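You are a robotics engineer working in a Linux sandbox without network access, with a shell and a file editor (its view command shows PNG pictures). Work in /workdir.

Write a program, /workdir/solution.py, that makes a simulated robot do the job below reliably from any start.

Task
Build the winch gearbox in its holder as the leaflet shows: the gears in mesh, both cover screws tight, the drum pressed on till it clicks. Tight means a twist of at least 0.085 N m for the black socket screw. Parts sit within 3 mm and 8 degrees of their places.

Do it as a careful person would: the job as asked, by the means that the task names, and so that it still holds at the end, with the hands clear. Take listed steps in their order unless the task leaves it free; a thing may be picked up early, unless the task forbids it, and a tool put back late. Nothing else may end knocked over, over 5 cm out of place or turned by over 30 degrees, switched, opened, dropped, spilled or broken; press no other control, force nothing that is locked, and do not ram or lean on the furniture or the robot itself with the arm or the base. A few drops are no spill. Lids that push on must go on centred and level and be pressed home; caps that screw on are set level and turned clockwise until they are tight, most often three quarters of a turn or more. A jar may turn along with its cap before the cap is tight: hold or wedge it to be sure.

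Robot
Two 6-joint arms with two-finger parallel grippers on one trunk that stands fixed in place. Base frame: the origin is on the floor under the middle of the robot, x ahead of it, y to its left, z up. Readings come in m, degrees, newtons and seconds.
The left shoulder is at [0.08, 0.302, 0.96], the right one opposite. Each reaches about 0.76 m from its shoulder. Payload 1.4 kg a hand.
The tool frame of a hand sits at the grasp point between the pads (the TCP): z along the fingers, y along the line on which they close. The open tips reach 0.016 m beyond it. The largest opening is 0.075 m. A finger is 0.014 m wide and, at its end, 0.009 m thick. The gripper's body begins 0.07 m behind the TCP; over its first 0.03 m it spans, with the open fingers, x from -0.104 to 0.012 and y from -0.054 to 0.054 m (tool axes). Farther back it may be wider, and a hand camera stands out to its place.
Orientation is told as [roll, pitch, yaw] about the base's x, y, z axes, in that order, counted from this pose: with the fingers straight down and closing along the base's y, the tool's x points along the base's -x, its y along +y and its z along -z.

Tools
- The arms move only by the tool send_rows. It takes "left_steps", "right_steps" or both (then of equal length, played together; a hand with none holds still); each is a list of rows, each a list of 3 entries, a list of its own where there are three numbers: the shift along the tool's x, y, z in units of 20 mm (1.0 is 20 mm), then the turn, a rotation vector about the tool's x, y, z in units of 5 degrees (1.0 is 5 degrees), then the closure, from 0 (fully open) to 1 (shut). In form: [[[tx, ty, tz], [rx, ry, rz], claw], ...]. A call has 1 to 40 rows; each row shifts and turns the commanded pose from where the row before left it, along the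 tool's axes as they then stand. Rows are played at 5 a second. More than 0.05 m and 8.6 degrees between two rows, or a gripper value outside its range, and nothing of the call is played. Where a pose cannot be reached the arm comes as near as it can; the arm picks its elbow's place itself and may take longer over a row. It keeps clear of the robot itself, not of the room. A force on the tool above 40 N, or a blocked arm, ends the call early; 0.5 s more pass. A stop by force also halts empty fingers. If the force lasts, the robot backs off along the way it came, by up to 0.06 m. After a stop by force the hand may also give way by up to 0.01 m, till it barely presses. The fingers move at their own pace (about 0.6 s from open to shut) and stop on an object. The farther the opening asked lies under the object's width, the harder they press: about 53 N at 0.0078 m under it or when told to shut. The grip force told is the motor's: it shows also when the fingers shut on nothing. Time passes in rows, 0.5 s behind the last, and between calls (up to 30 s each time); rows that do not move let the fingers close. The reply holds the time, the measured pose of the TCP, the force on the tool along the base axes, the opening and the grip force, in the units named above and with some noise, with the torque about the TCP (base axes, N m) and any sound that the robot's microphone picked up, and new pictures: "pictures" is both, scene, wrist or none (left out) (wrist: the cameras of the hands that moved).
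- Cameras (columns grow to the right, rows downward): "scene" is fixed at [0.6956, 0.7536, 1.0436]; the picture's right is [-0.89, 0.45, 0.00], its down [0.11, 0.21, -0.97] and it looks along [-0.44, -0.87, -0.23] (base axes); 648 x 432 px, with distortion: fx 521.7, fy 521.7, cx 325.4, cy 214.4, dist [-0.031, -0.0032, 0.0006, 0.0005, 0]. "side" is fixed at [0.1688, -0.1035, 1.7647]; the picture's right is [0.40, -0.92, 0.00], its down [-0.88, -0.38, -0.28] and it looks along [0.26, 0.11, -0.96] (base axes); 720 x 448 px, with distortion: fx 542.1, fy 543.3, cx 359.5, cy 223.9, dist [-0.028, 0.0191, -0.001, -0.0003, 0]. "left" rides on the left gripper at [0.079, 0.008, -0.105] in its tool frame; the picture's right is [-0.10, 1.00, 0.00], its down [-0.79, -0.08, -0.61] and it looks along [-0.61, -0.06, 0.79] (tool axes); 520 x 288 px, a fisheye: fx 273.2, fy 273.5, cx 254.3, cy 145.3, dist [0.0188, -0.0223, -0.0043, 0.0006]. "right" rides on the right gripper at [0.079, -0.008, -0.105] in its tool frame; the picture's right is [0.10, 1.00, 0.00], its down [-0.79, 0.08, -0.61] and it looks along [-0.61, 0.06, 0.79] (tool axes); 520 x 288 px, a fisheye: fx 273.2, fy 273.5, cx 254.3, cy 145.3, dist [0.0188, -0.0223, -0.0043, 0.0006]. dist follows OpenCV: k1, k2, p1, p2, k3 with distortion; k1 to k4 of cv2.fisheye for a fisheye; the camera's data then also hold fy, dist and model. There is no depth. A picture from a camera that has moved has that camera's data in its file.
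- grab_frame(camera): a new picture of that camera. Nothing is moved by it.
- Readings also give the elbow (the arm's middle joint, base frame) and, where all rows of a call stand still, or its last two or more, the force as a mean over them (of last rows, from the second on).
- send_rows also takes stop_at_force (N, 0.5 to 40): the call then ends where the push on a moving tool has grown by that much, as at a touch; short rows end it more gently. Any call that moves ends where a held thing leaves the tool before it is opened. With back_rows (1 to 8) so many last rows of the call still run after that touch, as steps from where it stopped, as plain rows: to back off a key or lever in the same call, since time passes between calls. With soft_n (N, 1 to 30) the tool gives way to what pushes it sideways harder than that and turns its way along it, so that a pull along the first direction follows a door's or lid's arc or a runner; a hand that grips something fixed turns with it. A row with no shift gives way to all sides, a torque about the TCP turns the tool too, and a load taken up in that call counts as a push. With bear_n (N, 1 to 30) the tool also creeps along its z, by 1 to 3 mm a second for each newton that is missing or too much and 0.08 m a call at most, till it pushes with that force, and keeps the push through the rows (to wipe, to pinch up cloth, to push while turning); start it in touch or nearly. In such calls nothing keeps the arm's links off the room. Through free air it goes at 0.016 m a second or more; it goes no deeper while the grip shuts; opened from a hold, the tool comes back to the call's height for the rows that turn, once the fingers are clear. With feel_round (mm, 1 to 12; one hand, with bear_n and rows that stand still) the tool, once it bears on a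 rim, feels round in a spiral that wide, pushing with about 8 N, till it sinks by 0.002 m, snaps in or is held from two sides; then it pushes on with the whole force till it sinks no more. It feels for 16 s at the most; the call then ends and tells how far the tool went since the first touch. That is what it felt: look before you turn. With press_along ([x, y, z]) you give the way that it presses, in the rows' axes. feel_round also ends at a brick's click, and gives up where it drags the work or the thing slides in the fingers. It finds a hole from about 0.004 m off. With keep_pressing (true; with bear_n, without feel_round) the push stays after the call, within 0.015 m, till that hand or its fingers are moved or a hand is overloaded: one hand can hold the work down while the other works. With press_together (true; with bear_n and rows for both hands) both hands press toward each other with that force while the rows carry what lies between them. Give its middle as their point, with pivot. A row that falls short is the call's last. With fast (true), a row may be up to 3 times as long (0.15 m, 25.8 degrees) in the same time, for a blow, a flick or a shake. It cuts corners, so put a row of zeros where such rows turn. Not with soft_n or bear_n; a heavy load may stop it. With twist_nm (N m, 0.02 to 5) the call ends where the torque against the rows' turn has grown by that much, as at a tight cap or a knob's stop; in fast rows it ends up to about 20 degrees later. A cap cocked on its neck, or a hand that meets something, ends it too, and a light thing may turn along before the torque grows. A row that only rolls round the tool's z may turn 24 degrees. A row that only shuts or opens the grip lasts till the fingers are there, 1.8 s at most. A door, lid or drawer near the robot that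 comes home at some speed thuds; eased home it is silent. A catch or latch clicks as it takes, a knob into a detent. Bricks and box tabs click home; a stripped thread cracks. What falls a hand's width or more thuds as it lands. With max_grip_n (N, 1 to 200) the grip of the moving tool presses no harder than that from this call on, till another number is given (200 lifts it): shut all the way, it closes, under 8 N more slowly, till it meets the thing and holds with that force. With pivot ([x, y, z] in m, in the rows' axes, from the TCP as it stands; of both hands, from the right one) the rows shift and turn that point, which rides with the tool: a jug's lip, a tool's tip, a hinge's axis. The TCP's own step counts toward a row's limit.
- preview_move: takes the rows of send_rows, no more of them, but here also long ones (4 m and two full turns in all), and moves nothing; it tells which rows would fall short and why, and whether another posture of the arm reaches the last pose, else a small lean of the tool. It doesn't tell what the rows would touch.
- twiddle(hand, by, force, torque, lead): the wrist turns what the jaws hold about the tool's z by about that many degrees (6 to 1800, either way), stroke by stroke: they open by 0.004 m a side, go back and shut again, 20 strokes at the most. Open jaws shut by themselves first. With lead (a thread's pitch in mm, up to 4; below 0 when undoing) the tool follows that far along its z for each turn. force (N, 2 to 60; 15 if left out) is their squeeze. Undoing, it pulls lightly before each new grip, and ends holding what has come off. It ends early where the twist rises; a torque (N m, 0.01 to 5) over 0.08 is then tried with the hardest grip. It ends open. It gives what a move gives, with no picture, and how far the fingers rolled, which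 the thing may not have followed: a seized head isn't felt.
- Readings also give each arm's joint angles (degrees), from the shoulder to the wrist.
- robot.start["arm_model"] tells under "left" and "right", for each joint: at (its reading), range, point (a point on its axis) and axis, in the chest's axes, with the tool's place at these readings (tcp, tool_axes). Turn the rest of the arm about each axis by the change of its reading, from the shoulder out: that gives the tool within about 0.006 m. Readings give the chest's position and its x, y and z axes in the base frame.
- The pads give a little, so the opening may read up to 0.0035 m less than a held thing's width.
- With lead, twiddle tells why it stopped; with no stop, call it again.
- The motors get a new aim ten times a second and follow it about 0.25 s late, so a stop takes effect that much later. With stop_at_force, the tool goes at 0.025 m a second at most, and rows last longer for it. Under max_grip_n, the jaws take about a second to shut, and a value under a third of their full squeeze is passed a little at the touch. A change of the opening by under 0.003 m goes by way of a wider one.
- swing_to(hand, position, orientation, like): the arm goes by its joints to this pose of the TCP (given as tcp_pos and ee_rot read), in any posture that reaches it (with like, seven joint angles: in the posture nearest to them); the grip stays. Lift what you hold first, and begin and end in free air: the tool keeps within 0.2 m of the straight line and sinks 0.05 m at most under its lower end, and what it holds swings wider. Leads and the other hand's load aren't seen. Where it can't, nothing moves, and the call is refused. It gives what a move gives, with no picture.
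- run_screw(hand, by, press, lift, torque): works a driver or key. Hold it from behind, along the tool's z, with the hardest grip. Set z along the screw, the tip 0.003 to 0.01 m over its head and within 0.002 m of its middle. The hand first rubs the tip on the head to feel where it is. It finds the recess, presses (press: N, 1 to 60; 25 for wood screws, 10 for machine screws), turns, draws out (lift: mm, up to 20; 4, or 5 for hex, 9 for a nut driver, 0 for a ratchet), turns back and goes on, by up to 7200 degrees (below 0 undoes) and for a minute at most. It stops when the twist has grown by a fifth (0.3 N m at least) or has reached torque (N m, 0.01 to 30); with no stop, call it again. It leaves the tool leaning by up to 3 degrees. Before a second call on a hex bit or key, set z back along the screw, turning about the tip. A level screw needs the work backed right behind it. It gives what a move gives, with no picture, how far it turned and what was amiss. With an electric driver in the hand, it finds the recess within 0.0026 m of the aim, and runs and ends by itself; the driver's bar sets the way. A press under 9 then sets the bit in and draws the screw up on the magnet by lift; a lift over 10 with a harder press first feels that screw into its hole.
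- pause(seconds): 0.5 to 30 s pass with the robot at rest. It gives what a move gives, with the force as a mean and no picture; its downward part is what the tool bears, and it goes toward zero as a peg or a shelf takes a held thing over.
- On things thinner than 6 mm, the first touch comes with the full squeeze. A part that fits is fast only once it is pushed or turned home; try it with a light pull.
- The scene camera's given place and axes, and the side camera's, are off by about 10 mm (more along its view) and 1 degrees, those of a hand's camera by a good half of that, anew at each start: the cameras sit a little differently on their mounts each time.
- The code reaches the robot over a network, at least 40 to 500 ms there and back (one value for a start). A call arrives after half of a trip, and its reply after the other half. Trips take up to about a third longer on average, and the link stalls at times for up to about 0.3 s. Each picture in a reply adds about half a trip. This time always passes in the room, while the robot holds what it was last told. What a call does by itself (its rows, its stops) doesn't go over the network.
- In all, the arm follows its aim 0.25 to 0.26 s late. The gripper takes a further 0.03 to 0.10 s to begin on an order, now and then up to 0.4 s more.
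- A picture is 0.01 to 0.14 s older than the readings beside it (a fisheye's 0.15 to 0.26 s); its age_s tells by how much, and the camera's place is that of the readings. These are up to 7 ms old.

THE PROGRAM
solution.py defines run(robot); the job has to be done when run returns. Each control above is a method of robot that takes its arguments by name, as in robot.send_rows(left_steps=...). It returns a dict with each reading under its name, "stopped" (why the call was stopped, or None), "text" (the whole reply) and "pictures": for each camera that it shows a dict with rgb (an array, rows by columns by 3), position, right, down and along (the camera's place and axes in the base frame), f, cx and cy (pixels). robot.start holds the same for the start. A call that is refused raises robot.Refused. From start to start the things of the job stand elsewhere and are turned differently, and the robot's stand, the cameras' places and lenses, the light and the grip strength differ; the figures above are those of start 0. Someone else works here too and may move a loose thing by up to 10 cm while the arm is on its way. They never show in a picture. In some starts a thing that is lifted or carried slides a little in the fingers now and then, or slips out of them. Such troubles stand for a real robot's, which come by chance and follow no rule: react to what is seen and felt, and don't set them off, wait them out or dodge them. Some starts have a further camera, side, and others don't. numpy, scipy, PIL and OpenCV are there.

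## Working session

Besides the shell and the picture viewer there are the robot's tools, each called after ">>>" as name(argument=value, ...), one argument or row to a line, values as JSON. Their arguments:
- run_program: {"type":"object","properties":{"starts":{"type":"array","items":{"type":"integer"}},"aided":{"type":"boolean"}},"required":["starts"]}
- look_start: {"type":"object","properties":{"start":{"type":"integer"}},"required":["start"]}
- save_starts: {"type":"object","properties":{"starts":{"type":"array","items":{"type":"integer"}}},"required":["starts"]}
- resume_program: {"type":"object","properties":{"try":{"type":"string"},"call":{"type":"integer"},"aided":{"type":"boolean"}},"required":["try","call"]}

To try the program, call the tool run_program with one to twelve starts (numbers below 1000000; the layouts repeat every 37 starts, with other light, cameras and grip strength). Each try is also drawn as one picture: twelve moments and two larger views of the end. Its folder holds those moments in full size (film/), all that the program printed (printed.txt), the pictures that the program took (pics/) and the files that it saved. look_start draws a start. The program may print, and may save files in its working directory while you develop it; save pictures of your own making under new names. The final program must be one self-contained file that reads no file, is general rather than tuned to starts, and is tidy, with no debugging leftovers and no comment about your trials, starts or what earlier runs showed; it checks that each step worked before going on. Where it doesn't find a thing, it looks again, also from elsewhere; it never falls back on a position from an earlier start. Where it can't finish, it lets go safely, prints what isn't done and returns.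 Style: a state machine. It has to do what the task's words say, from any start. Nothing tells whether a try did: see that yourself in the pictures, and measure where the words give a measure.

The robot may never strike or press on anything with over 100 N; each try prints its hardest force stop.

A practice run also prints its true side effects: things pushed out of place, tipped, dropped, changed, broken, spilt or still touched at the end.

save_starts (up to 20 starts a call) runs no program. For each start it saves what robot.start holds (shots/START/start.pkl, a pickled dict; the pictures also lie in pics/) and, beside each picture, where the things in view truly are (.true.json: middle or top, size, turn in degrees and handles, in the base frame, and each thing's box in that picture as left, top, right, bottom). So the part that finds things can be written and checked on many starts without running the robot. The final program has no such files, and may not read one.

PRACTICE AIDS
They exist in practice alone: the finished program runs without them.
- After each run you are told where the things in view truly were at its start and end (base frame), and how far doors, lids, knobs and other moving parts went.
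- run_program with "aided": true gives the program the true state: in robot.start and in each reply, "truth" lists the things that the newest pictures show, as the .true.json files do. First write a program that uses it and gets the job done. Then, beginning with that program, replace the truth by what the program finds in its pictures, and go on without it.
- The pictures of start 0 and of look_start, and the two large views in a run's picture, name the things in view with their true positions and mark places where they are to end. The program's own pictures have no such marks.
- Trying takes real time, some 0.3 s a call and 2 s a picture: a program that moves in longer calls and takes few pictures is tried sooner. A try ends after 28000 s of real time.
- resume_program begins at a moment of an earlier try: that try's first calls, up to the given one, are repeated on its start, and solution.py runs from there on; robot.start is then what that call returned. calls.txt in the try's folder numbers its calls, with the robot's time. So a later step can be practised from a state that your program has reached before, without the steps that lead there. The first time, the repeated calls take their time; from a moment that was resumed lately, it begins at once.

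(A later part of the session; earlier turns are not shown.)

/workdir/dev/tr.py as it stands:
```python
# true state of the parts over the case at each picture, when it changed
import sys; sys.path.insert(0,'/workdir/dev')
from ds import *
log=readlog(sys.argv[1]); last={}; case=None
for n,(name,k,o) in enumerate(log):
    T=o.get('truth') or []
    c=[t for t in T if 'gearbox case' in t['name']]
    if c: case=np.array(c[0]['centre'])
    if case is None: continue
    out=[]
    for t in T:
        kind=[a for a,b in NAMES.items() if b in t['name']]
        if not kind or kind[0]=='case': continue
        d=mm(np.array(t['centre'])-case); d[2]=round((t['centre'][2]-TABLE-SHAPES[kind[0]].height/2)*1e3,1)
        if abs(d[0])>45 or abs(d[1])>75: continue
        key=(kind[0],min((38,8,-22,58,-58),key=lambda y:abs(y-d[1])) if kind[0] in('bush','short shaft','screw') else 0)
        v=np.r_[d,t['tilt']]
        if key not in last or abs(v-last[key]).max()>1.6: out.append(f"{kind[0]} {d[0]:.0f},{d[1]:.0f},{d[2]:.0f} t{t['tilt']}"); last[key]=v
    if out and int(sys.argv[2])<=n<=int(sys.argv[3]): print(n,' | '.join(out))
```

```bash
cd /workdir && ls runs/035_start84 runs/035_start84/film; wc -l runs/035_start84/log.txt; cat lg.sh; cat dev/jobdev.py; cat ex/e23.py; grep -n "cover\|screw" runs/035_start84/log.txt | cut -c1-170 | head -80
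```

```text
runs/035_start84:
calls.txt
film
film.png
log.pkl
log.txt
log00167.pkl
log00425.pkl
my_0038_0.png
my_0040_1.png
my_0043_2.png
my_0056_3.png
my_0059_4.png
my_0061_5.png
my_0064_6.png
my_0076_7.png
my_0079_8.png
my_0081_9.png
my_0084_10.png
my_0092_11.png
my_0107_12.png
my_0122_13.png
my_0137_14.png
my_0139_15.png
my_0141_16.png
my_0154_17.png
my_0158_18.png
my_0160_19.png
my_0163_20.png
my_0176_21.png
my_0179_22.png
my_0181_23.png
my_0184_24.png
my_0195_25.png
my_0198_26.png
my_0200_27.png
my_0203_28.png
my_0214_29.png
my_0216_30.png
my_0218_31.png
my_0221_32.png
my_0237_33.png
my_0240_34.png
my_0242_35.png
my_0253_36.png
my_0304_37.png
my_0308_38.png
my_0310_39.png
my_0380_40.png
my_0382_41.png
my_0441_42.png
pics
printed.txt
solution.py

runs/035_start84/film:
00_0s.png
01_37s.png
02_87s.png
03_144s.png
04_204s.png
05_291s.png
06_450s.png
07_622s.png
08_769s.png
09_900s.png
10_1117s.png
11_1258s.png
778 runs/035_start84/log.txt
#!/bin/bash
# lg.sh RUN from to : compact log
awk -v a=$2 -v b=$3 '$1>=a && $1<=b' /workdir/runs/$1/log.txt | sed -E 's/ +/ /g; s/\[ /[/g; s/\(.rel., array\(//; s/\)\)//; s/\.([] ,])/\1/g' | cut -d' ' -f2,4- | cut -c1-${W:-170}
# ---- logging wrappers ----
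def _truth(kind, p):
    c = [t for t in REC.truth or [] if all(w in t['name'] for w in kind.split())]
    t = min(c, key=lambda t: norm(np.array(t['centre']) - p)) if c else None
    return t and (t['centre'], t['tilt'], t['yaw'])
def _sounds(r): return ' | '.join(l for l in r['text'].split('\n') if not any(k in l for k in ('left_', 'right_', 'chest', 't: ', 'joints allow', 'stopped in')))
def _state(name):
    f = getattr(Job, name)
    def g(self):
        L('==', name, self.todo[0].kind if self.todo else '')
        try: nxt = f(self)
        except Trouble as e: L('!! TROUBLE', e); raise
        if name == 'choose' and self.plan and self.todo:
            p = self.plan; L('   plan', p.thing.kind, mm(p.thing.pose.p), p.arm.hand, p.angles, mm(p.opening), 'goal', mm(p.goal.p), round((p.goal @ p.held().inv()).yaw), 'step' if p.step else 'ASIDE', p.merit, 'BLIND' * bool(p.blind), 'tilt', round((p.goal @ p.held().inv()).tilt))
        if name in ('search', 'examine'):
            t = self.thing; L('   found', t.kind, mm(t.middle), round(t.pose.yaw), round(t.lean), _truth(t.kind, t.middle), nxt.__name__)
        if name == 'survey':
            b = self.bench; L('   case', mm(b.case.p), b.case.yaw, 'block', b.block and mm(b.block.p), *[f'{t.kind}{"~" * int(not t.upright)} {np.round(t.pose.p * 1e3).astype(int)}' for t in b.loose])
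        return nxt
    g.__name__ = name; setattr(Job, name, g)
STATES = 'orient survey search examine choose approach grip carry set_down thread seat feel inspect take_again tighten check_screw press recover put_aside finish'.split()
_measure = Job.measure
def _m(self, shot, outline, pose, cov, search=2.0):
    out, share = _measure(self, shot, outline, pose, cov, search); who = sys._getframe(1).f_code.co_name
    L('     ', who, mm(out.p), 'd', dm(out.minus(pose)), f'share {share:.2f}', '' if shot.located else 'UNLOCATED', _truth(self.thing.kind, out.p) or '' if who != 'see_case' else '')
    if who != 'see_case':
        big = np.ptp(outline(UP)[0], axis=0).max() > .06; zoomed(shot, [(outline, out)], who, 165 if big else 70)
    return out, share
Job.measure = _m
_send = Arm.send
def _s(self, rows, aim=None, **k):
    if REC.t > CAP[0]: L('## CAP'); raise ValueError('cap')
    r = _send(self, rows, aim, **k); who = [sys._getframe(i).f_code.co_name for i in (1, 2, 3)]
    if who[0] == 'snap': return r
    p = (self.pose @ JOB.held).p if JOB.held else self.pose.p
    near = JOB.held and JOB.plan.step and JOB.bench.case.inv() @ p - [0, JOB.plan.step.place, 0]
    L('        ', who[2] if who[1] == 'sink' else '', who[1], who[0], len(rows), ('rel', mm(near)) if JOB.held and JOB.plan.step and norm(near[:2]) < .02 else mm(p), 'F', self.force.round(0), 'w', mm(self.width), 'STOP' * bool(r), ('T', self.value('wrist_torque')[2], round(self.pose.yaw)) if who[0] == 'roll' else '', _sounds(self.reply)[:300])
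    return r
Arm.send = _s
_look = Arm.look
def _l(self, picture=None):
    fresh = picture is None
    if fresh: picture = self.snap(); was = self.pose
    s = _look(self, picture); who = sys._getframe(1).f_code.co_name
    if fresh:
        rel = JOB.held and JOB.plan.step and who == 'thread' and mm(JOB.bench.case.inv() @ JOB.part.p - [0, JOB.plan.step.place, 0])
        L('      look', who, mm(self.pose.p - was.p), '' if s.located else 'UNLOCATED', rel if isinstance(rel, np.ndarray) else '')
    return s
Arm.look = _l
_sb = Job.see_block
def _sb1(self, shot):
    was = self.thing.pose.p; o = _sb(self, shot); L('      see_block', o, mm(self.thing.pose.p), mm(self.thing.pose.p - was), _truth(self.thing.kind, was)); return o
Job.see_block = _sb1
JOB = None; SKIP = (); _skips = [0]
def dev_main(robot):
    global JOB
    for n in STATES:
        if hasattr(Job, n): _state(n)
    JOB = Job(robot)
    if SKIP:
        f = Job.survey
        def survey(self):
            n = f(self); self.todo = [s for k, s in enumerate(LEAFLET) if k not in SKIP]; Job.survey = f; return n
        Job.survey = survey
    JOB.run()
def skip_failures(most=3):
    _recover = Job.recover
    def recover(self):
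        nxt = _recover(self)
        if not self.held and self.troubles > most:
            L('## SKIP STEP'); self.arm.set_opening(.05); self.plan = None; self.troubles = self.plans = 0; self.todo.pop(0); _skips[0] += 1
            return self.choose if _skips[0] < 4 else self.finish
        return nxt
    Job.recover = recover
CAP = [1900]
_lk = Thing.likeness
def _lk1(self, shot):
    o = _lk(self, shot)
    if sys._getframe(1).f_code.co_name in ('inspect', 'see_thing'): L('      likeness', o[0])
    return o
Thing.likeness = _lk1
CAP[0] = 2000
_done = Job.done
def _d(self):
    T = REC.truth or []; c = [t for t in T if 'gearbox case' in t['name']]
    for t in T if c else ():
        d = np.array(t['centre']) - c[0]['centre']
        if abs(d[0]) < .03 and abs(d[1]) < .07 and t['tilt'] > 20 and any(w in t['name'] for w in ('bush', 'shaft')):
            L('## BROKEN', t['name'], mm(d), t['tilt']); raise ValueError('broken')
    return _done(self)
Job.done = _d
21:  35   98.6    case [320.3  60.1 740. ] -0.00 block [482.8 156.9 740. ] cover [494 -81 750] long shaft [480 174 748] short shaft [470 241 748] short shaft [475 207 748
360: 214  531.6 == choose cover
361: 214  531.6    plan cover [494.1 -81.2 750. ] right (90, 8, 0) 68.00 goal [320.6  60.5 782. ] 90 step 9.72  tilt 8
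362: 214  531.6 == approach cover
367: 216  538.3 == grip cover
376: 221  545.7 == carry cover
380: 223  551.0 == thread cover
390: 232  568.7 == seat cover
394: 235  574.9 == inspect cover
400: 237  578.6 == choose screw
401: 237  578.6    plan screw [413.2 271.2 740. ] left (0, 8, 0) 24.00 goal [320.7 118.4 782. ] -36 step 10.30  tilt 8
402: 237  578.6 == approach screw
408: 240  591.6 == grip screw
416: 245  598.8 == carry screw
420: 247  603.8 == thread screw
424: 250  611.0 == seat screw
426: 251  612.5 == inspect screw
432: 253  616.0 == tighten screw
485: 302  731.1 == check_screw screw
487: 304  734.5       look check_screw [ 0.4  1.1 -0.9]  
489: 304  734.5       check_screw [320.7 118.4 777.6] d [-0.   0.3 -0.   0.1 -0.1 -0.4] share 0.83  ([0.33, 0.108, 0.786], 0, 46.0)
490: 304  734.5 == choose screw
491: 304  734.5    plan screw [221.9 -32.3 740. ] right (72, 8, 0) 24.00 goal [319.8   2.4 782. ] 48 step 9.84  tilt 8
492: 304  734.5 == approach screw
498: 308  746.4 == grip screw
506: 313  753.6 == carry screw
510: 315  759.1 == thread screw
571: 375  893.6 !! TROUBLE the screw does not go in
572: 375  893.6 == recover screw
573: 375  893.6 == put_aside screw
574: 375  893.6 == carry screw
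576: 376  899.4 == set_down screw
579: 378  904.3 == choose screw
580: 378  904.3    plan screw [408.9  66.5 740. ] right (12, 15, 0) 24.00 goal [319.9   2.5 782. ] 48 step 9.47  tilt 15
581: 378  904.3 == approach screw
586: 380  911.9 == grip screw
594: 385  920.4 == carry screw
598: 387  925.9 == thread screw
650: 438 1041.0 == seat screw
652: 439 1042.5 == inspect screw
658: 441 1046.0 == tighten screw
668: 449 1068.3 !! TROUBLE the fingers stand 0 mm apart on the screw
669: 449 1068.3 == recover screw
670: 450 1069.8           recover set_opening 2 [327.   -5.1 808.4] F [ 1. -2.  1.] w 23.90   
671: 450 1069.8 == feel screw
677: 455 1081.1 == tighten screw
686: 462 1098.3 !! TROUBLE the fingers stand 0 mm apart on the screw
687: 462 1098.3 == recover screw
688: 463 1099.8           recover set_opening 2 [318.8   8.1 807.9] F [-1.  1.  0.] w 23.90   
689: 463 1099.8 == feel screw
695: 468 1111.6 == tighten screw
704: 475 1128.7 !! TROUBLE the fingers stand 0 mm apart on the screw
705: 475 1128.7 == recover screw
706: 476 1130.2           recover set_opening 2 [320.2   7.1 807.6] F [ 2. -2.  1.] w 23.70   
707: 476 1130.2 == feel screw
713: 481 1142.1 == tighten screw
722: 488 1159.2 !! TROUBLE the fingers stand 0 mm apart on the screw
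723: 488 1159.2 == recover screw
724: 489 1160.6           recover set_opening 2 [320.5   6.5 807.8] F [ 2. -2.  0.] w 24.00   
725: 489 1160.6 == feel screw
731: 494 1172.6 == tighten screw
740: 501 1189.4 !! TROUBLE the fingers stand 0 mm apart on the screw
741: 501 1189.4 == recover screw
742: 502 1190.9           recover set_opening 2 [318.8   7.9 807.8] F [-1.  1.  1.] w 23.90   
743: 502 1190.9 == feel screw
749: 507 1202.9 == tighten screw
758: 514 1219.5 !! TROUBLE the fingers stand 0 mm apart on the screw
759: 514 1219.5 == recover screw
760: 515 1221.0           recover set_opening 2 [319.3   7.1 807.7] F [ 1. -2.  0.] w 23.90   
761: 515 1221.0 == feel screw
767: 520 1233.0 == tighten screw
776: 527 1250.4 !! TROUBLE the fingers stand 0 mm apart on the screw
777: 527 1250.4 == finish screw
```

```bash
cd /workdir && W=150 ./lg.sh 035_start84 221 256; echo ...; W=150 ./lg.sh 035_start84 292 322; python3 dev/tr.py 035_start84 222 320 | cut -c1-220 | awk 'NR%3==0' | tail -32
```

```text
221 look close_on [0.1 0.3 0 ] 
221 close_on [493.4 -80.9 750 ] d [-0 -0 -0.1 -0.3 0.2 -0 ] share 0.59 ([0.504, -0.088, 0.745], 0, -92.0)
221 == carry cover
222 travel move 15 [0.7, 0.8, 79.7] F [0 2 1] w 52.80 
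223 look carry [-0.3 0.2 -1 ] 
223 see_case [320.6 60.4 740 ] d [0 -0 0 0 -0.1 0 ] share 0.60 
223 == thread cover
224 hover move 8 [-0.3, -0.1, 69.1] F [1 1 -1] w 52.80 
225 look thread [-0.2 0.1 -0.3] [-0.5 -0 68.5]
226 passes sink touch 5 [1.7, -0.2, 65.9] F [-1 -1 0] w 52.80 STOP 
227 hover move 10 [1.2, -0.7, 70.3] F [1 0 0] w 52.80 
228 look thread [0.4 -0.4 0 ] [1.5 -1.1 70.2]
229 hover move 8 [0.4, -0.5, 69.5] F [1 0 0] w 52.80 
230 look thread [-0 0.2 0 ] [0.4 -0.3 69.5]
231 passes sink touch 6 [0.8, 0.1, 62.5] F [0 -0 0] w 52.80 
232 passes sink touch 4 [0.7, 0.2, 57.2] F [-0 0 1] w 52.80 
232 == seat cover
233 passes sink touch 8 [0.7, 0.1, 46.5] F [-1 -2 1] w 52.80 
234 seat sink touch 8 [1.5, 0.9, 42.5] F [0 0 2] w 52.80 STOP 
235 let_go set_opening 2 [0.5, 1.5, 42.6] F [1 1 0] w 61.00 
235 == inspect cover
236 rise shift 8 [322.3 45.2 827.6] F [4 4 -1] w 61.00 
237 look inspect [-1.1 0.5 -0.5] 
237 see_case [320.6 60.4 740 ] d [0 -0 0 -0 0 0] share 0.45 
237 inspect [320.9 60 784.3] d [-1 0.4 0.4 0.3 -0.4 2.3] share 0.55 ([0.332, 0.051, 0.785], 0, -90.0)
237 likeness 0.22
237 == choose screw
237 plan screw [413.2 271.2 740 ] left (0, 8, 0) 24.00 goal [320.7 118.4 782 ] -36 step 10.30 tilt 8
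237 == approach screw
238 travel move 26 [239.7 -428.5 948.7] F [0 -2 1] w 61.00 
239 travel move 16 [410.4 268.3 781.7] F [0 -0 2] w 24.00 
240 look approach [0.1 -0.6 1.2] 
240 see_thing [413.1 271.1 740 ] d [0 0 0 -0.1 -0 -0 ] share 0.58 ([0.423, 0.261, 0.748], 0, -80.0)
240 likeness 0.82
240 == grip screw
241 descend move 3 [411.6 269.8 774.6] F [-1 -0 2] w 24.00 
242 look grip [0.1 0.7 -0.3] 
242 see_thing [413.2 271.1 740 ] d [0 0 0 0.1 -0 -0 ] share 0.73 ([0.423, 0.261, 0.748], 0, -80.0)
242 likeness 0.84
243 descend move 3 [411.4 271.1 767.5] F [-3 0 2] w 24.00 
244 close_on set_opening 2 [411.9 271.2 767.2] F [-3 0 1] w 8.40 
245 look close_on [-0 -0.3 -0.3] 
245 == carry screw
246 travel move 14 [-0.5, 0.9, 62.4] F [0 -0 1] w 8.40 
247 look carry [0.1 -0 0.2] 
247 see_case [320.7 60.5 740 ] d [-0 0 0 0 0.1 -0 ] share 0.60 
247 == thread screw
248 hover move 9 [0.6, 0.5, 51.9] F [-0 0 2] w 8.40 
249 look thread [-0.2 0.1 -0.1] [0.3 0.6 51.9]
250 thread sink touch 11 [-0.3, -0.2, 41.7] F [-0 1 2] w 8.40 STOP 
250 == seat screw
251 let_go set_opening 2 [-0.4, -0.1, 41.5] F [-0 -0 2] w 17.30 
251 == inspect screw
252 rise shift 8 [319.5 119.6 837.1] F [1 1 -3] w 17.30 
253 look inspect [0.3 0.1 -0.7] 
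253 see_case [320.6 60.5 740 ] d [0 0 0 -0.1 -0 -0 ] share 0.55 
253 inspect [320.6 118.6 781.3] d [-0.6 -0.1 0 -0.1 0.1 -0.7] share 0.79 ([0.33, 0.109, 0.789], 0, -116.0)
253 likeness 0.69
253 == tighten screw
254 travel move 18 [320.2 118.2 826.3] F [-1 1 1] w 17.30 
255 look tighten [-1 -0.1 -0.6] 
255 see_case [320.1 60.1 740 ] d [0 -0 0.2 -0.5 -0.4 -0 ] share 0.29 
256 descend move 4 [319.8 118.8 815.5] F [0 0 1] w 17.30 
...
292 tighten move 1 [320.7 118.3 806.3] F [1 -1 -0] w 16.70 
293 tighten roll 12 [324.1 121.2 806.3] F [0 -4 4] w 8.40 ('T', 0.07, -144) 
294 tighten roll 8 [321.1 118.2 806.9] F [-3 2 0] w 16.40 ('T', -0.04, -36) 
295 tighten move 1 [321 118.6 806 ] F [-3 2 1] w 16.40 
296 tighten set_opening 2 [319.9 118.3 806.4] F [-3 1 0] w 7.60 
297 STOP stopped in row 7 (left hand): the torque grew by the amount asked; the commanded pose is now the measured one
297 tighten roll 55 [319.9 116.8 806.7] F [1 -1 1] w 7.10 STOP ('T', 0.03, -45) 
298 tighten roll 3 [319.7 116.6 806.9] F [-4 2 1] w 17.60 ('T', -0.04, -35) 
299 tighten move 1 [320.8 118.2 806.2] F [-2 2 -0] w 17.60 
300 tighten set_opening 2 [320.8 118.4 806.4] F [1 -2 2] w 7.70 
301 STOP stopped in row 6 (left hand): the torque grew by the amount asked; the commanded pose is now the measured one
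301 tighten roll 55 [320.1 117.1 806.9] F [-1 1 1] w 7.10 STOP ('T', 0.0, -44) 
302 tighten set_opening 2 [320.1 117.3 807 ] F [0 0 0] w 17.30 
302 == check_screw screw
303 rise shift 7 [319.7 118.1 830.5] F [1 -0 -2] w 17.30 
304 look check_screw [0.4 1.1 -0.9] 
304 see_case [320.2 60.4 740 ] d [-0 -0 -0.4 -0.4 -0 0 ] share 0.50 
304 check_screw [320.7 118.4 777.6] d [-0 0.3 -0 0.1 -0.1 -0.4] share 0.83 ([0.33, 0.108, 0.786], 0, 46.0)
304 == choose screw
304 plan screw [221.9 -32.3 740 ] right (72, 8, 0) 24.00 goal [319.8 2.4 782 ] 48 step 9.84 tilt 8
304 == approach screw
305 travel move 17 [237.7 430.1 950.8] F [1 -0 0] w 17.30 
307 travel move 22 [219.2 -31 784.1] F [2 0 1] w 24.10 
308 look approach [0.1 -1.2 -1.4] 
308 see_thing [222.1 -31 740 ] d [0 0 0 0.2 1.3 -0 ] share 0.69 ([0.232, -0.041, 0.748], 0, -118.0)
308 likeness 0.86
308 == grip screw
309 descend move 3 [220.1 -30.2 775.3] F [-0 0 0] w 24.10 
310 look grip [-0.2 0.2 0.1] 
310 see_thing [222.1 -31 740 ] d [0 0 0 0 -0 -0] share 0.61 ([0.232, -0.041, 0.748], 0, -118.0)
310 likeness 0.88
311 descend move 3 [220.9 -31 768.2] F [0 0 2] w 24.10 
312 close_on set_opening 2 [220.9 -30.8 768 ] F [1 1 4] w 8.20 
313 look close_on [-0.4 0.1 -0.1] 
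313 == carry screw
314 travel move 16 [0 , -0.9, 63.9] F [0 -0 3] w 8.20 
315 look carry [0.3 0.1 -0.2] 
315 see_case [320.2 60.5 740 ] d [0 -0 0.1 -0 0 0 ] share 0.49 
315 == thread screw
316 hover move 9 [0.1, -0.9, 52.7] F [-1 -0 2] w 8.20 
317 look thread [0.3 -0.1 -0.1] [0.3 -1.2 52.4]
318 thread sink touch 12 [-0.1, -0.6, 47.4] F [2 2 2] w 8.20 STOP 
319 hover move 11 [0.9, 0.5, 52.5] F [-0 -0 3] w 8.20 
320 look thread [0.1 -0.1 0.1] [1 0.5 52.7]
321 thread sink touch 12 [0.1, -0 , 47.9] F [2 2 2] w 8.20 STOP 
322 hover move 11 [1.4, 1.6, 52.6] F [0 -0 1] w 8.20 
226 bush 1,-22,9 t3 | long shaft 3,-23,8 t5 | spacer 2,-22,22 t3 | blue gear 3,-22,32 t3 | cover 2,-1,66 t0
232 cover 1,0,57 t0
246 screw 0,58,63 t1
260 short shaft 0,38,8 t0 | cover 0,0,42 t0
275 long shaft -2,-22,8 t6
284 spacer -1,-22,22 t2 | blue gear -2,-22,32 t2
314 screw 0,-59,64 t1
319 screw 1,-57,53 t1
```

```bash
cd /workdir && cat dev/tr.py; cat dev/harness.py | head -80; W=150 ./lg.sh 035_start84 256 292
```

```text
# true state of the parts over the case at each picture, when it changed
import sys; sys.path.insert(0,'/workdir/dev')
from ds import *
log=readlog(sys.argv[1]); last={}; case=None
for n,(name,k,o) in enumerate(log):
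    T=o.get('truth') or []
    c=[t for t in T if 'gearbox case' in t['name']]
    if c: case=np.array(c[0]['centre'])
    if case is None: continue
    out=[]
    for t in T:
        kind=[a for a,b in NAMES.items() if b in t['name']]
        if not kind or kind[0]=='case': continue
        d=mm(np.array(t['centre'])-case); d[2]=round((t['centre'][2]-TABLE-SHAPES[kind[0]].height/2)*1e3,1)
        if abs(d[0])>45 or abs(d[1])>75: continue
        key=(kind[0],min((38,8,-22,58,-58),key=lambda y:abs(y-d[1])) if kind[0] in('bush','short shaft','screw') else 0)
        v=np.r_[d,t['tilt']]
        if key not in last or abs(v-last[key]).max()>1.6: out.append(f"{kind[0]} {d[0]:.0f},{d[1]:.0f},{d[2]:.0f} t{t['tilt']}"); last[key]=v
    if out and int(sys.argv[2])<=n<=int(sys.argv[3]): print(n,' | '.join(out))


# ---- dev only ----
import pickle, sys, io, time, traceback
np.set_printoptions(precision=4, suppress=True, linewidth=200)
_G = globals()
class Rec:
    def __init__(s, robot):
        s.r = robot; s.log = [('start', {}, robot.start)]; s.Refused = robot.Refused; s.start = robot.start
        s.base = 0; s.f = open('log.pkl', 'wb'); pickle.dump(s.log[0], s.f); s.n = 0; s.t = 0; s.truth = {}
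    def __getattr__(s, n):
        def f(**k):
            try:
                o = getattr(s.r, n)(**k)
            finally:
                s.n += 1
            pickle.dump((n, k, o), s.f); s.f.flush()
            if s.f.tell() > 33e6: s.f = open(f'log{s.n:05d}.pkl', 'wb')
            s.t = o.get('t', s.t)
            if o.get('truth'): s.truth = o['truth']
            if o.get('stopped') and 'changed by' not in o['stopped']: L('   STOP', o['stopped'][:120])
            return o
        return f
_logf = open('log.txt', 'w'); REC = None
def L(*a):
    print(f'{REC.base+REC.n:4d} {REC.t:6.1f}', *[f'{v:.2f}' if isinstance(v, (float, np.floating)) else v for v in a], file=_logf, flush=True)
def mm(v): return np.round(np.asarray(v) * 1e3, 1)
def dm(v): return np.round(np.asarray(v) * ([57.3] * 3 + [1e3] * 3), 1)
class _P(pickle.Pickler):
    def persistent_id(s, o):
        if o is REC: return 'robot'
        if isinstance(o, type) and _G.get(o.__name__) is o: return 'c:' + o.__name__
        if callable(o) and _G.get(getattr(o, '__name__', '')) is o: return 'c:' + o.__name__
        for k, v in SHAPES.items():
            if o is v: return 's:' + k
    def reducer_override(s, o):
        if not isinstance(o, type) and _G.get(type(o).__name__) is type(o) and not isinstance(o, BaseException):
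            return object.__new__, (type(o),), o.__dict__
        return NotImplemented
class _U(pickle.Unpickler):
    def persistent_load(s, k):
        return REC if k == 'robot' else _G[k[2:]] if k[0] == 'c' else SHAPES[k[2:]]
def checkpoint(state, note=''):
    n = REC.base + REC.n
    with open(f'state_{n}.pkl', 'wb') as f: _P(f).dump(state)
    L('== checkpoint', note)
def restore(run, n):
    REC.base = n
    return _U(open(f'/workdir/runs/{run}/state_{n}.pkl', 'rb')).load()
_npic = [0]
def show(s, pts=(), name='', zoom=2, box=None):
    im = np.clip((s.rgb / 255) ** 0.75 * 255, 0, 255)
    x0, y0, x1, y1 = [int(v) for v in (box if box is not None else (0, 0, 520, 288))]
    im = cv2.warpAffine(im, np.array([[zoom, 0, -x0 * zoom], [0, zoom, -y0 * zoom]], float), (int((x1 - x0) * zoom), int((y1 - y0) * zoom)), flags=cv2.INTER_CUBIC)
    im = np.ascontiguousarray(np.clip(im, 0, 255).astype(np.uint8))
    for P, col in zip(pts, [(255, 255, 0), (255, 0, 255), (0, 255, 255)] * 9):
        for q in (s.project(P).reshape(-1, 2) - [x0, y0]) * zoom: cv2.circle(im, (int(round(q[0])), int(round(q[1]))), 1 if zoom > 2.5 else 0, col, -1)
    cv2.putText(im, f'{REC.base+REC.n} {name}', (2, 12), 0, .45, (255, 255, 255))
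    cv2.imwrite(f'my_{REC.base+REC.n:04d}_{_npic[0]}.png', im[..., ::-1]); _npic[0] += 1
def drawn(s, outline, pose): return pose @ outline(pose.inv() @ s.pose.p)[0]
def zoomed(s, items, name='', half=55):
    pts = [drawn(s, o, p) for o, p in items]; c = s.project(pts[0].mean(0))
    show(s, pts, name, 165 / half, (c[0] - half, c[1] - half, c[0] + half, c[1] + half))
def run(robot):
    global REC
    REC = Rec(robot)
    try:
        dev_main(REC)
    except Exception:
        L(traceback.format_exc()); print(traceback.format_exc()[-600:])
256 descend move 4 [319.8 118.8 815.5] F [0 0 1] w 17.30 
257 descend move 3 [320.6 117.9 806.2] F [-0 0 1] w 17.30 
258 tighten roll 5 [321.6 114.4 805.4] F [2 -2 -0] w 17.30 ('T', -0.04, -35) 
259 tighten move 1 [319.8 118.4 805 ] F [3 -2 1] w 17.30 
260 tighten roll 12 [323.6 120.7 804.8] F [-0 -3 3] w 9.20 ('T', 0.12, -145) 
261 tighten roll 8 [322.4 119.3 806.3] F [-4 3 0] w 17.00 ('T', -0.04, -35) 
262 tighten move 1 [322.6 119.3 806.2] F [-2 1 1] w 17.00 
263 tighten roll 12 [322.8 120 804.9] F [-0 -4 5] w 9.20 ('T', 0.07, -145) 
264 tighten roll 8 [322.6 118.9 806.5] F [-3 2 1] w 17.30 ('T', -0.03, -35) 
265 tighten move 1 [322.3 118.4 806.4] F [0 0 1] w 17.30 
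266 tighten roll 12 [322.8 120.1 805.1] F [-1 -3 6] w 9.20 ('T', 0.06, -145) 
267 tighten roll 8 [321.5 118.6 806.6] F [-2 1 -2] w 17.10 ('T', -0.04, -35) 
268 tighten move 1 [321 119 806.3] F [1 -1 0] w 17.10 
269 tighten roll 12 [323.1 120.5 806.1] F [1 -4 4] w 9.20 ('T', 0.03, -145) 
270 tighten roll 8 [321 118.6 806.2] F [-3 2 0] w 17.10 ('T', -0.04, -35) 
271 tighten move 1 [321.1 118.7 806.2] F [-2 3 1] w 17.10 
272 tighten roll 12 [323.5 120.4 805.2] F [2 -4 2] w 8.70 ('T', 0.01, -145) 
273 tighten roll 8 [320.8 118.4 805.8] F [-2 2 2] w 16.50 ('T', -0.02, -35) 
274 tighten move 1 [320.9 118.7 806 ] F [-3 2 -0] w 16.50 
275 tighten roll 12 [323 120.2 805.9] F [1 -5 4] w 8.80 ('T', 0.03, -144) 
276 tighten roll 8 [320.4 117.7 806.2] F [2 -1 -0] w 16.70 ('T', -0.02, -35) 
277 tighten move 1 [318.7 119 805.2] F [-1 1 0] w 16.70 
278 tighten roll 12 [322.6 120.2 805.7] F [-4 -2 3] w 8.90 ('T', 0.07, -145) 
279 tighten roll 8 [319.7 118.1 806.8] F [-3 2 1] w 16.70 ('T', -0.05, -35) 
280 tighten move 1 [320.9 118.3 807 ] F [-2 1 0] w 16.70 
281 tighten roll 12 [323 120.1 806.2] F [-3 -1 4] w 8.70 ('T', 0.06, -144) 
282 tighten roll 8 [321.3 118 806.8] F [-2 1 0] w 17.00 ('T', -0.01, -35) 
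283 tighten move 1 [321.3 118 806.9] F [0 -2 1] w 17.00 
284 tighten roll 12 [324 120.4 806 ] F [1 -3 4] w 8.80 ('T', 0.03, -144) 
285 tighten roll 8 [321.5 117.6 806.3] F [-1 2 -0] w 16.70 ('T', 0.0, -35) 
286 tighten move 1 [321.4 117.7 806.2] F [1 -2 0] w 16.70 
287 tighten roll 12 [323.1 120.3 805.8] F [-0 -3 5] w 8.90 ('T', 0.06, -144) 
288 tighten roll 8 [321.3 118.1 806.2] F [-4 2 -0] w 16.60 ('T', -0.04, -35) 
289 tighten move 1 [319.4 118.6 805.5] F [2 -1 1] w 16.60 
290 tighten roll 12 [323.2 120.5 805.3] F [-2 -1 3] w 8.20 ('T', 0.03, -145) 
291 tighten roll 8 [320.3 118.1 806 ] F [-1 0 1] w 16.70 ('T', -0.04, -35) 
292 tighten move 1 [320.7 118.3 806.3] F [1 -1 -0] w 16.70 
```

```bash
cd /workdir && cat src/f_bench.py
```

```text
# --------------------------------------------------------------------------
# Finding what is on the table
# --------------------------------------------------------------------------

WOOD = ('beech', 'table', 'bronze')
DARK = ('black', 'grey')
STEEL = ('grey', 'white', 'black', 'glass')
COLOURS_OF = {'bush': ('bronze',), 'short shaft': STEEL, 'long shaft': STEEL, 'spacer': DARK,
              'orange gear': ('orange',), 'pinion': ('white',), 'blue gear': ('blue',),
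              'cover': ('glass',), 'screw': DARK, 'drum': ('red',)}
CELL = 2 * MM
CELLS = np.stack(np.meshgrid(*(c + (np.arange(n // 2) + 0.5) * CELL for c, n in zip(Relief.CORNER, Relief.SIZE)),
                             [0.0], indexing='ij'), -1)[:, :, 0]


def cell_of(points):
    return tuple(np.clip(((points[..., :2] - Relief.CORNER) / CELL).astype(int), 0, np.array(CELLS.shape[:2]) - 1).T)


class Thing:
    """A part of the gearbox, and where it is."""

    def __init__(self, kind, pose):
        self.kind, self.pose = kind, pose
        self.examined = False       # whether it has been measured from two sides where it is

    @property
    def shape(self):
        return SHAPES[self.kind]

    def solids(self):
        return [self.pose @ solid for solid in self.shape.solids()]

    @property
    def middle(self):
        return self.pose @ at((0, 0), self.shape.height / 2)

    @property
    def underside(self):
        return (self.pose @ self.shape.skin())[:, 2].min()

    @property
    def lean(self):
        return np.degrees(np.arccos(np.clip(self.pose.R[2, 2], -1, 1)))

    @property
    def upright(self):
        return self.lean < 8

    def on_level(self, z):
        return Thing(self.kind, self.pose.shifted(UP * (z - self.underside)))

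    def rested(self, z=TABLE):
        """Itself as it will lie when it is let go on a level face."""
        lean = min(LEANS[self.kind], key=lambda lean: abs(lean - self.lean))
        x, y, _ = self.pose.R[:, 2]
        return laid(self.kind, self.middle, np.degrees(np.arctan2(-y, -x)) if lean else self.pose.yaw, lean).on_level(z)

    def reverse(self):
        """Takes its other end for its foot."""
        self.pose = self.pose @ Pose([0, 0, self.shape.height], turn([np.pi, 0, 0]))

    def likeness(self, shot):
        return likeness(shot, self.solids(), COLOURS_OF[self.kind])


def laid(kind, middle, yaw, lean):
    """A thing whose foot is swung from under its middle toward the heading yaw."""
    R = spin(yaw) @ turn([0, -np.radians(lean), 0])
    return Thing(kind, Pose(middle - R[:, 2] * SHAPES[kind].height / 2, R))


def bearings(kind, middle, leans):
    """A thing of this kind in all the ways in which it could lie with these leans."""
    return [laid(kind, middle, yaw, lean) for lean in leans for yaw in range(0, 360, 30 if lean % 180 else 360)]


def likeness(shot, solids, colours):
    """How well a silhouette agrees with the pixels of these colours, from 0 to 1.

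    Also gives how many of its pixels are in view, their share, and how far the colours lie off it.
    """
    corners = shot.project(np.concatenate(solids))
    low = np.maximum(corners.min(0) - 8, 0).astype(int)
    high = np.minimum(corners.max(0) + 9, shot.hidden.shape[::-1]).astype(int)
    if (high - low < 12).any():
        return 0.0, 0, 0, np.zeros(2)
    crop = np.s_[low[1]:high[1], low[0]:high[0]]
    whole = shot.paint(solids)[crop]
    inside = whole & ~shot.hidden[crop]
    own = shot.coloured(colours, crop) & grown(whole, 4)
    if inside.sum() < 0.25 * whole.sum() or not (own & inside).any():
        return 0.0, 0, 0, np.zeros(2)
    found = own | (inside & shot.coloured(STEEL, crop))
    offset = np.mean(np.nonzero(found), 1) - np.mean(np.nonzero(inside), 1)
    score = (found & inside).sum() / (found | inside).sum() * min(1, 1.6 * own[inside].mean())
    return score, inside.sum(), inside.sum() / whole.sum(), offset[::-1]


def agreement(shots, solids, colours):
    """The likeness in the two best of the pictures that show the solids large enough."""
    scores = [score * min(1, pixels / 60) for score, pixels, *_ in (likeness(s, solids, colours) for s in shots)]
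    return np.mean(sorted(scores)[-2:])


def centred(shot, thing):
    """The thing, shifted on its level till it lies on its colour in the picture."""
    for _ in range(3):
        middle = thing.middle
        way = shot.on_level(shot.project(middle) + thing.likeness(shot)[3], middle[2]) - middle
        thing = Thing(thing.kind, thing.pose.shifted(way))
    return thing


def shaft_fit(shot, pose, doubt):
    """A shaft's pose in the block, the share of its edges found, and that of a long one's upper end."""
    pose, share = align(shot, above(SHAPES['short shaft'], BLOCK_TOP - HOLE_FLOOR + 2 * MM), pose,
                        freedom((0.7, 0.7, 0), (doubt, doubt, 0)), 1.5)
    upper = above(SHAPES['long shaft'], SHAPES['short shaft'].height + 3 * MM)
    return pose, share, align(shot, upper, pose, freedom((0.3, 0.3, 0)))[1]


def match(shots, thing):
    """How well a thing agrees with all of these pictures."""
    scores = [score * np.sqrt(share) for score, _, share, _ in (thing.likeness(shot) for shot in shots)]
    return sum(scores) / (len(shots) + 0.3) - max(0, TABLE - thing.underside) / 0.02


def climb(shots, thing, free):
    """The pose near the thing's that agrees best with the pictures; if free, also in height and lean."""
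    def moved(terms):
        return laid(thing.kind, terms[:3], *terms[3:])

    terms = np.r_[thing.middle, thing.pose.yaw, thing.lean]
    steps = np.diag([MM, MM, MM * free, 5 * (free or thing.lean % 179 > 1), 5 * free])
    score = match(shots, thing)
    for scale in (3, 3, 1.5, 1.5, 0.7, 0.7, 0.3):
        for step in [way * step * scale for step in steps[steps.any(1)] for way in (1, -1)]:
            while (better := match(shots, moved(terms + step))) > score:
                score, terms = better, terms + step
    yaw, lean = terms[3], wrap(terms[4])
    return laid(thing.kind, terms[:3], yaw + 180 * (lean < 0), abs(lean))


def edge_share(shots, thing):
    """The share of its edges that the nearest pictures show."""
    return np.mean([align(shot, thing.shape.outline, centred(shot, thing).pose, freedom(shifts=(1, 1, 0)))[1]
                    for shot in nearest_views(shots, thing.middle[None])] or [0])


def top_view(shots, colours, z, farthest=0.5):
    """For each of CELLS, the share of the views that show these colours at that height; -1 if none."""
    votes, total = np.zeros((2,) + CELLS.shape[:2], np.float32)
    for shot in shots:
        way = CELLS + (UP * z - shot.pose.p)
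        near = (norm(way) < farthest) & (way @ shot.pose.R[:, 2] > 0.5 * norm(way))
        uv = shot.project(way[near] + shot.pose.p)
        seen = shot.shows(uv)
        near[near] = seen
        u, v = np.rint(uv[seen]).astype(int).T
        weight = norm(way[near]) ** -3
        votes[near] += weight * shot.coloured(colours)[v, u]
        total[near] += weight
    return np.where(total > 0, votes / (total + 1e-9), -1)


def find_slab(view, half):
    """The level frame of the rectangle that stands out best in a top view, and how well."""
    reach = int((norm(half) + 0.012) / CELL)
    spots = np.dstack(np.meshgrid(*[np.arange(-reach, reach + 1) * CELL] * 2, indexing='ij'))
    best = Pose([0, 0, TABLE]), 0.0
    for yaw in range(-90, 90, 3):
        beyond = (abs(spots @ spin(yaw)[:2, :2]) - half).max(2)
        inside, around = beyond < 0, (beyond > 0) & (beyond < 0.01)
        merit = cv2.filter2D(np.maximum(view, 0), -1, np.float32(inside / inside.sum() - around / around.sum()))
        if merit.max() > best[1]:
            best = Pose(at(CELLS[np.unravel_index(merit.argmax(), merit.shape)], TABLE), spin(yaw)), merit.max()
    return best


def nearest_views(shots, points):
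    """The two pictures that show the points best."""
    rated = [(shot.shows(shot.project(points)).mean(), norm(shot.pose.p - points.mean(0)), shot) for shot in shots]
    return [shot for share, _, shot in sorted(rated, key=lambda r: r[1] / (r[0] ** 2 + 1e-6))[:2] if share > 0.5]


def fit_slab(shots, outline, pose, turns=(0, 180)):
    """The best fit of an outline near a rough pose, which may be the wrong way round."""
    fits = []
    for yaw in turns:
        fit, shares = Pose(pose.p, spin(yaw) @ pose.R), [0.0]
        for k, shot in enumerate(nearest_views(shots, pose @ outline(UP)[0])):
            fit, share = align(shot, outline, fit, freedom((0, 0, 2), (3, 3, 0)), 0 if k else 2.5)
            shares.append(share)
        fits.append((fit, np.mean(shares[1:] or shares)))
    return max(fits, key=lambda fit: fit[1])


def find_case(shots):
    pose, merit = find_slab(top_view(shots, ('purple',), TABLE + FLOOR, 0.35), CASE_HALF)
    if merit < 0.3:
        return None
    pose, share = fit_slab(shots, case_outline, pose)
    filled = max(likeness(shot, [pose @ solid for solid in CASE_SOLIDS], ('purple',))[0] for shot in shots)
    return pose if share > 0.5 and filled > 0.8 else None


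def covers(pose, half, point):
    return (abs((pose.inv() @ point)[:2]) < half).all()


class Bench:
    """The table as far as it is known: the case, the parts, and all that is in the way."""

    def __init__(self):
        self.case = self.block = self.rest = None
        self.loose, self.fitted = [], []
        self.ground = np.zeros(CELLS.shape[:2], np.uint8)
        self.mat = self.bare = np.zeros(CELLS.shape[:2], bool)

    def fixtures(self):
        groups = (self.case, CASE_SOLIDS + HOLDER), (self.block, [BLOCK, KEY_STEM, KEY_HANDLE]), (self.rest, REST_BARS)
        return [TRUNK] + [pose @ solid for pose, solids in groups if pose for solid in solids]

    def relief(self, without=()):
        things = [thing for thing in self.loose + self.fitted if thing not in without]
        return Relief(self.ground, self.fixtures() + [solid for thing in things for solid in thing.solids()])

    def of_kind(self, kind):
        return [thing for thing in self.loose if thing.kind == kind]

    def at_place(self, place):
        """The fitted parts on the axis at this place of the case."""
        axis = self.case @ at((0, place), 0)
        return [thing for thing in self.fitted if norm((thing.pose.p - axis)[:2]) < 4 * MM]

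    def with_moved(self, thing, there):
        """The bench as it would be with a loose thing at another place."""
        bench = copy.copy(self)
        bench.loose = [there if other is thing else other for other in self.loose]
        return bench

    def swap_names(self, thing, kind):
        """The thing has proved to be of this kind, so one that was taken for such is of its kind."""
        others = self.of_kind(kind)
        if others:
            others[0].kind, others[0].pose = thing.kind, Pose(at(others[0].middle, others[0].underside))
        thing.kind = kind
        self.loose.append(self.loose.pop(self.loose.index(thing)))

    def find_again(self, shots, lost):
        """Looks for one thing in new pictures; whether it was found."""
        self.loose = [thing for thing in self.loose if thing is not lost]
        if lost.kind == 'cover':
            found = self.sight_cover(shots)
        else:
            found = lost.kind in SHAFTS and self.sightings(shots, [lost.kind]) or self.sight_fallen(shots, lost.kind)
        if found:
            lost.pose = found[0].pose
        self.loose.append(lost)
        return bool(found)

    def read(self, shots, wanted):
        """Takes in a round of pictures. wanted are the kinds of the parts that are not fitted yet."""
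        self.read_ground(shots)
        self.read_block(shots)
        self.loose = self.sight_cover(shots) if 'cover' in wanted else []
        self.loose += self.sightings(shots, wanted)
        for kind in wanted:
            if kind != 'cover' and len(self.of_kind(kind)) < wanted.count(kind):
                self.loose += self.sight_fallen(shots, kind)

    def read_block(self, shots):
        """The block is found by the red key that stands at one of its ends."""
        key = find_slab(top_view(shots, ('red',), TABLE + KEY_HANDLE[:, 2].mean()), KEY_HANDLE.max(0)[:2] - (0, KEY_HOLE))[0]
        guesses = [key @ Pose([0, 0, 0], spin(yaw + half)) @ Pose([0, -KEY_HOLE, 0])
                   for yaw in (-6, -3, 0, 3, 6) for half in (0, 180)]
        fits = [fit_slab(shots, block_outline, guess, (0,)) for guess in guesses + [self.block] if guess]
        pose, share = max(fits, key=lambda fit: fit[1] + agreement(shots, [fit[0] @ BLOCK], WOOD))
        if share > 0.25:
            self.block = pose

    def shafts_in_block(self, shots):
        """A rating for each length of shaft in each hole of the block that holds one."""
        for y in BLOCK_HOLES:
            pose = Pose(self.block @ at((0, y), HOLE_FLOOR))
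            fits = [shaft_fit(shot, pose, 1) for shot in nearest_views(shots, pose.p[None] + UP * 0.04)]
            if fits and np.mean([fit[1] for fit in fits]) > 0.42:
                yield 1.5, Thing('short shaft', pose)
                yield 1.5 + np.mean([fit[2] for fit in fits]), Thing('long shaft', pose)

    def sight_cover(self, shots):
        """The cover, on its rest or flat on the table."""
        found = []
        for z in (REST_TOP, 0) if self.rest else (REST_TOP,):
            pose, merit = find_slab(top_view(shots, ('glass',), TABLE + z + 4 * MM), CASE_HALF)
            if merit > 0.3:
                found.append(fit_slab(shots, SHAPES['cover'].outline, pose.shifted(UP * z)))
        if not found:
            return []
        pose = max(found, key=lambda fit: fit[1])[0]
        if pose.p[2] > TABLE + REST_TOP / 2:
            self.rest = pose.shifted(-UP * REST_TOP)
        return [Thing('cover', pose)]

    def read_ground(self, shots):
        """Maps the mat, the bare table, and the height of the large things that stand on it.

        Dark things count as boxes; white ones, like the leaflet, rise away from the robot.
        """
        teal, wood, dark, white = (top_view(shots, colours, MAT) for colours in
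                                   (('mat',), ('table', 'beech'), DARK, ('white',)))
        _, patches, stats, _ = cv2.connectedComponentsWithStats(np.uint8(grown(grown(teal > 0.5, -2), 4)))
        if len(stats) < 2:
            raise Trouble('the cutting mat is not in view')
        self.mat = grown(patches == 1 + stats[1:, cv2.CC_STAT_AREA].argmax(), -2)
        self.bare = self.mat | (wood > 0.3)
        near, right = np.percentile(CELLS[self.bare][:, :2], 0.3, axis=0)
        other = (teal >= 0) & (teal + wood < 0.12) & (CELLS[..., 0] > near + 0.015) & (CELLS[..., 1] > right + 0.015)
        boxes = grown(grown(other & (dark > 0.5), -9), 9)
        _, patches = cv2.connectedComponents(np.uint8(grown(grown(other & ~boxes, -7), 7)))
        slopes = (np.bincount(patches.ravel(), white.ravel() > 0.6) * CELL ** 2 > 0.003)[patches] & (patches > 0)
        depth = np.zeros(slopes.shape)
        for k in range(1, len(depth)):
            depth[k] = np.where(slopes[k] | ((teal[k] < 0) & (depth[k - 1] > 0)), depth[k - 1] + CELL, 0)
        heights = np.maximum(np.where(depth > 0, 1.45 * depth + 8 * MM, 0), grown(boxes, 13) * 0.08)
        self.ground = np.minimum(heights / MM, 255).astype(np.uint8)

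    def floor_at(self, point):
        """The height on which a part stands at this point; None where none is to be expected."""
        for cover in self.of_kind('cover'):
            if covers(cover.pose, CASE_HALF - 2 * MM, point):
                return cover.pose.p[2] + cover.shape.height
        if covers(self.case, HOLDER_HALF, point) or (self.block and covers(self.block, BLOCK_HALF, point)):
            return None
        return TABLE

    def on_table(self, thing):
        """Whether the thing has bare table around it, or stands on the cover."""
        around = ring(thing.shape.radius + 9 * MM, 0, 24, thing.middle)[0]
        return thing.pose.p[2] > TABLE + 5 * MM or self.bare[cell_of(around)].mean() > 0.45

    def blobs(self, shots, kind):
        """Places for a thing of this kind under the blobs of its colour, each with its nearest picture."""
        shape, found = SHAPES[kind], []
        floors = {TABLE} | {cover.pose.p[2] + cover.shape.height for cover in self.of_kind('cover')}
        for shot in shots:
            mask = grown(grown(shot.coloured(COLOURS_OF[kind]), 1), -1)
            _, _, stats, centres = cv2.connectedComponentsWithStats(np.uint8(mask))
            for z in floors:
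                feet = shot.on_level(centres[1:], z + shape.height / 2) - UP * shape.height / 2
                away = norm(feet - shot.pose.p)
                size = stats[1:, cv2.CC_STAT_AREA] * (away / shot.focal[0]) ** 2
                size /= shape.radius * (1.8 * shape.radius + shape.height)
                for k in np.nonzero((away < 0.42) & (size > 0.25) & (size < 2.5))[0]:
                    thing = Thing(kind, Pose(at(feet[k], z)))
                    if self.floor_at(thing.pose.p) == z and self.on_table(thing):
                        found.append((away[k] / min(size[k], 0.7), thing, shot))
        kept = []
        for _, thing, shot in sorted(found, key=lambda blob: blob[0]):
            if sum(norm(thing.pose.p - other.pose.p) < 6 * MM for other, _ in kept) < 2:
                kept.append((thing, shot))
        return kept

    def sightings(self, shots, wanted):
        """The likeliest places of the wanted parts as they are laid out, apart from the known things."""
        rated = list(self.shafts_in_block(shots)) if self.block else []
        for kind in sorted(set(wanted) - {'cover', *SHAFTS}):
            for thing, shot in self.blobs(shots, kind):
                for bearing in bearings(kind, thing.middle, LEANS[kind][:2 if kind == 'screw' else 1]):
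                    guess = centred(shot, bearing.on_level(thing.pose.p[2]))
                    if guess.likeness(shot)[0] < 0.35:
                        continue
                    colour = agreement(shots, guess.solids(), COLOURS_OF[kind])
                    if colour > 0.3:
                        rated.append((edge_share(shots, guess) + 0.3 * colour - 0.05 * (not guess.upright), guess))
        found, wanted = [], list(wanted)
        for score, thing in sorted(rated, key=lambda pair: -pair[0]):
            apart = all(norm((thing.middle - other.middle)[:2]) > thing.shape.radius + other.shape.radius
                        for other in found + self.loose if other.kind != 'cover')
            if score > 0.35 and apart and thing.kind in wanted:
                wanted.remove(thing.kind)
                found.append(thing)
        return found

    def without_known(self, shot):
        """The picture with the colours of what is known to be there hidden."""
        pale = ('grey', 'white', 'glass')
        groups = [(thing.solids(), pale if thing.kind == 'cover' else COLOURS_OF[thing.kind] + STEEL)
                  for thing in self.loose + self.fitted]
        for pose, solids, colours in ((self.case, HOLDER, STEEL), (self.block, [BLOCK], WOOD), (self.rest, REST_BARS, WOOD),
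                                      (self.block, [KEY_STEM, KEY_HANDLE], STEEL + ('red',))):
            if pose:
                groups.append(([pose @ ((s[:, None] + s) / 2).reshape(-1, 3) for s in solids], colours))
        plain = copy.copy(shot)
        plain.labels = shot.labels
        for solids, colours in groups:
            plain.hidden = plain.hidden | grown(shot.paint(solids), 2) & shot.coloured(colours)
        return plain

    def spots_of(self, shots, kind):
        """Points over the table at which the pictures agree on a blob of this kind's colour."""
        shape, spots = SHAPES[kind], []
        table = grown(grown(self.bare, 25), -25) & (self.ground == 0)
        masks = [grown(grown(shot.coloured(COLOURS_OF[kind]), -1), 1) for shot in shots]
        blurred = [cv2.GaussianBlur(np.float32(mask), (0, 0), 2.5) for mask in masks]
        for shot, mask in zip(shots, masks):
            _, _, stats, centres = cv2.connectedComponentsWithStats(np.uint8(mask))
            for area, centre in zip(stats[1:, cv2.CC_STAT_AREA], centres[1:]):
                points = shot.on_level(centre, TABLE + np.arange(3, 60, 2) * MM)
                away = norm(points[0] - shot.pose.p)
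                size = area * (away / shot.focal[0]) ** 2 / (shape.radius * (1.8 * shape.radius + shape.height))
                if away < 0.42 and 0.2 < size < 3 and table[cell_of(points[0])]:
                    support = sum(sample(image, view.project(points)[None])[0] * view.shows(view.project(points))
                                  for view, image in zip(shots, blurred)) - 3 * (points[:, 2] - TABLE)
                    spots.append((support.max() * min(size, 0.7), points[support.argmax()]))
        kept = []
        for _, spot in sorted(spots, key=lambda spot: -spot[0]):
            if all(norm(spot - other) > 6 * MM for other in kept):
                kept.append(spot)
        return kept[:8]

    def sight_fallen(self, shots, kind):
        """A part that may lie anywhere and in any way, in a list; that is empty if none is in view."""
        relief, rated = self.relief(), []
        shots = [self.without_known(shot) for shot in shots]
        for spot in self.spots_of(shots, kind):
            views = sorted((shot for shot in shots if shot.shows(shot.project(spot))
                            and relief.seen(shot.pose.p, spot[None] + UP * 3 * MM)),
                           key=lambda shot: norm(shot.pose.p - spot))[:3]
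            guesses = []
            for z in {TABLE, relief.under(spot, 1)} if views else ():
                for lean in LEANS[kind]:
                    starts = [centred(views[0], thing.on_level(z)) for thing in bearings(kind, spot, [lean])]
                    guesses.append(climb(views, max(starts, key=lambda thing: match(views, thing)), False))
            rated += [(match(views, thing) + edge_share(views, thing) - 0.04 * (not thing.upright), thing) for thing in guesses]
            if len(views) > 1:
                starts = bearings(kind, spot, LEANS[kind])
                thing = climb(views, max(starts, key=lambda thing: match(views, thing)), True)
                if relief.under(thing.pose @ thing.shape.skin(), 2).max() > max(thing.underside, TABLE) + 3 * MM:
                    rated.append((match(views, thing) + edge_share(views, thing) - 0.12, thing))
        return [thing for score, thing in sorted(rated, key=lambda pair: -pair[0])[:1] if score > 0.7]
```

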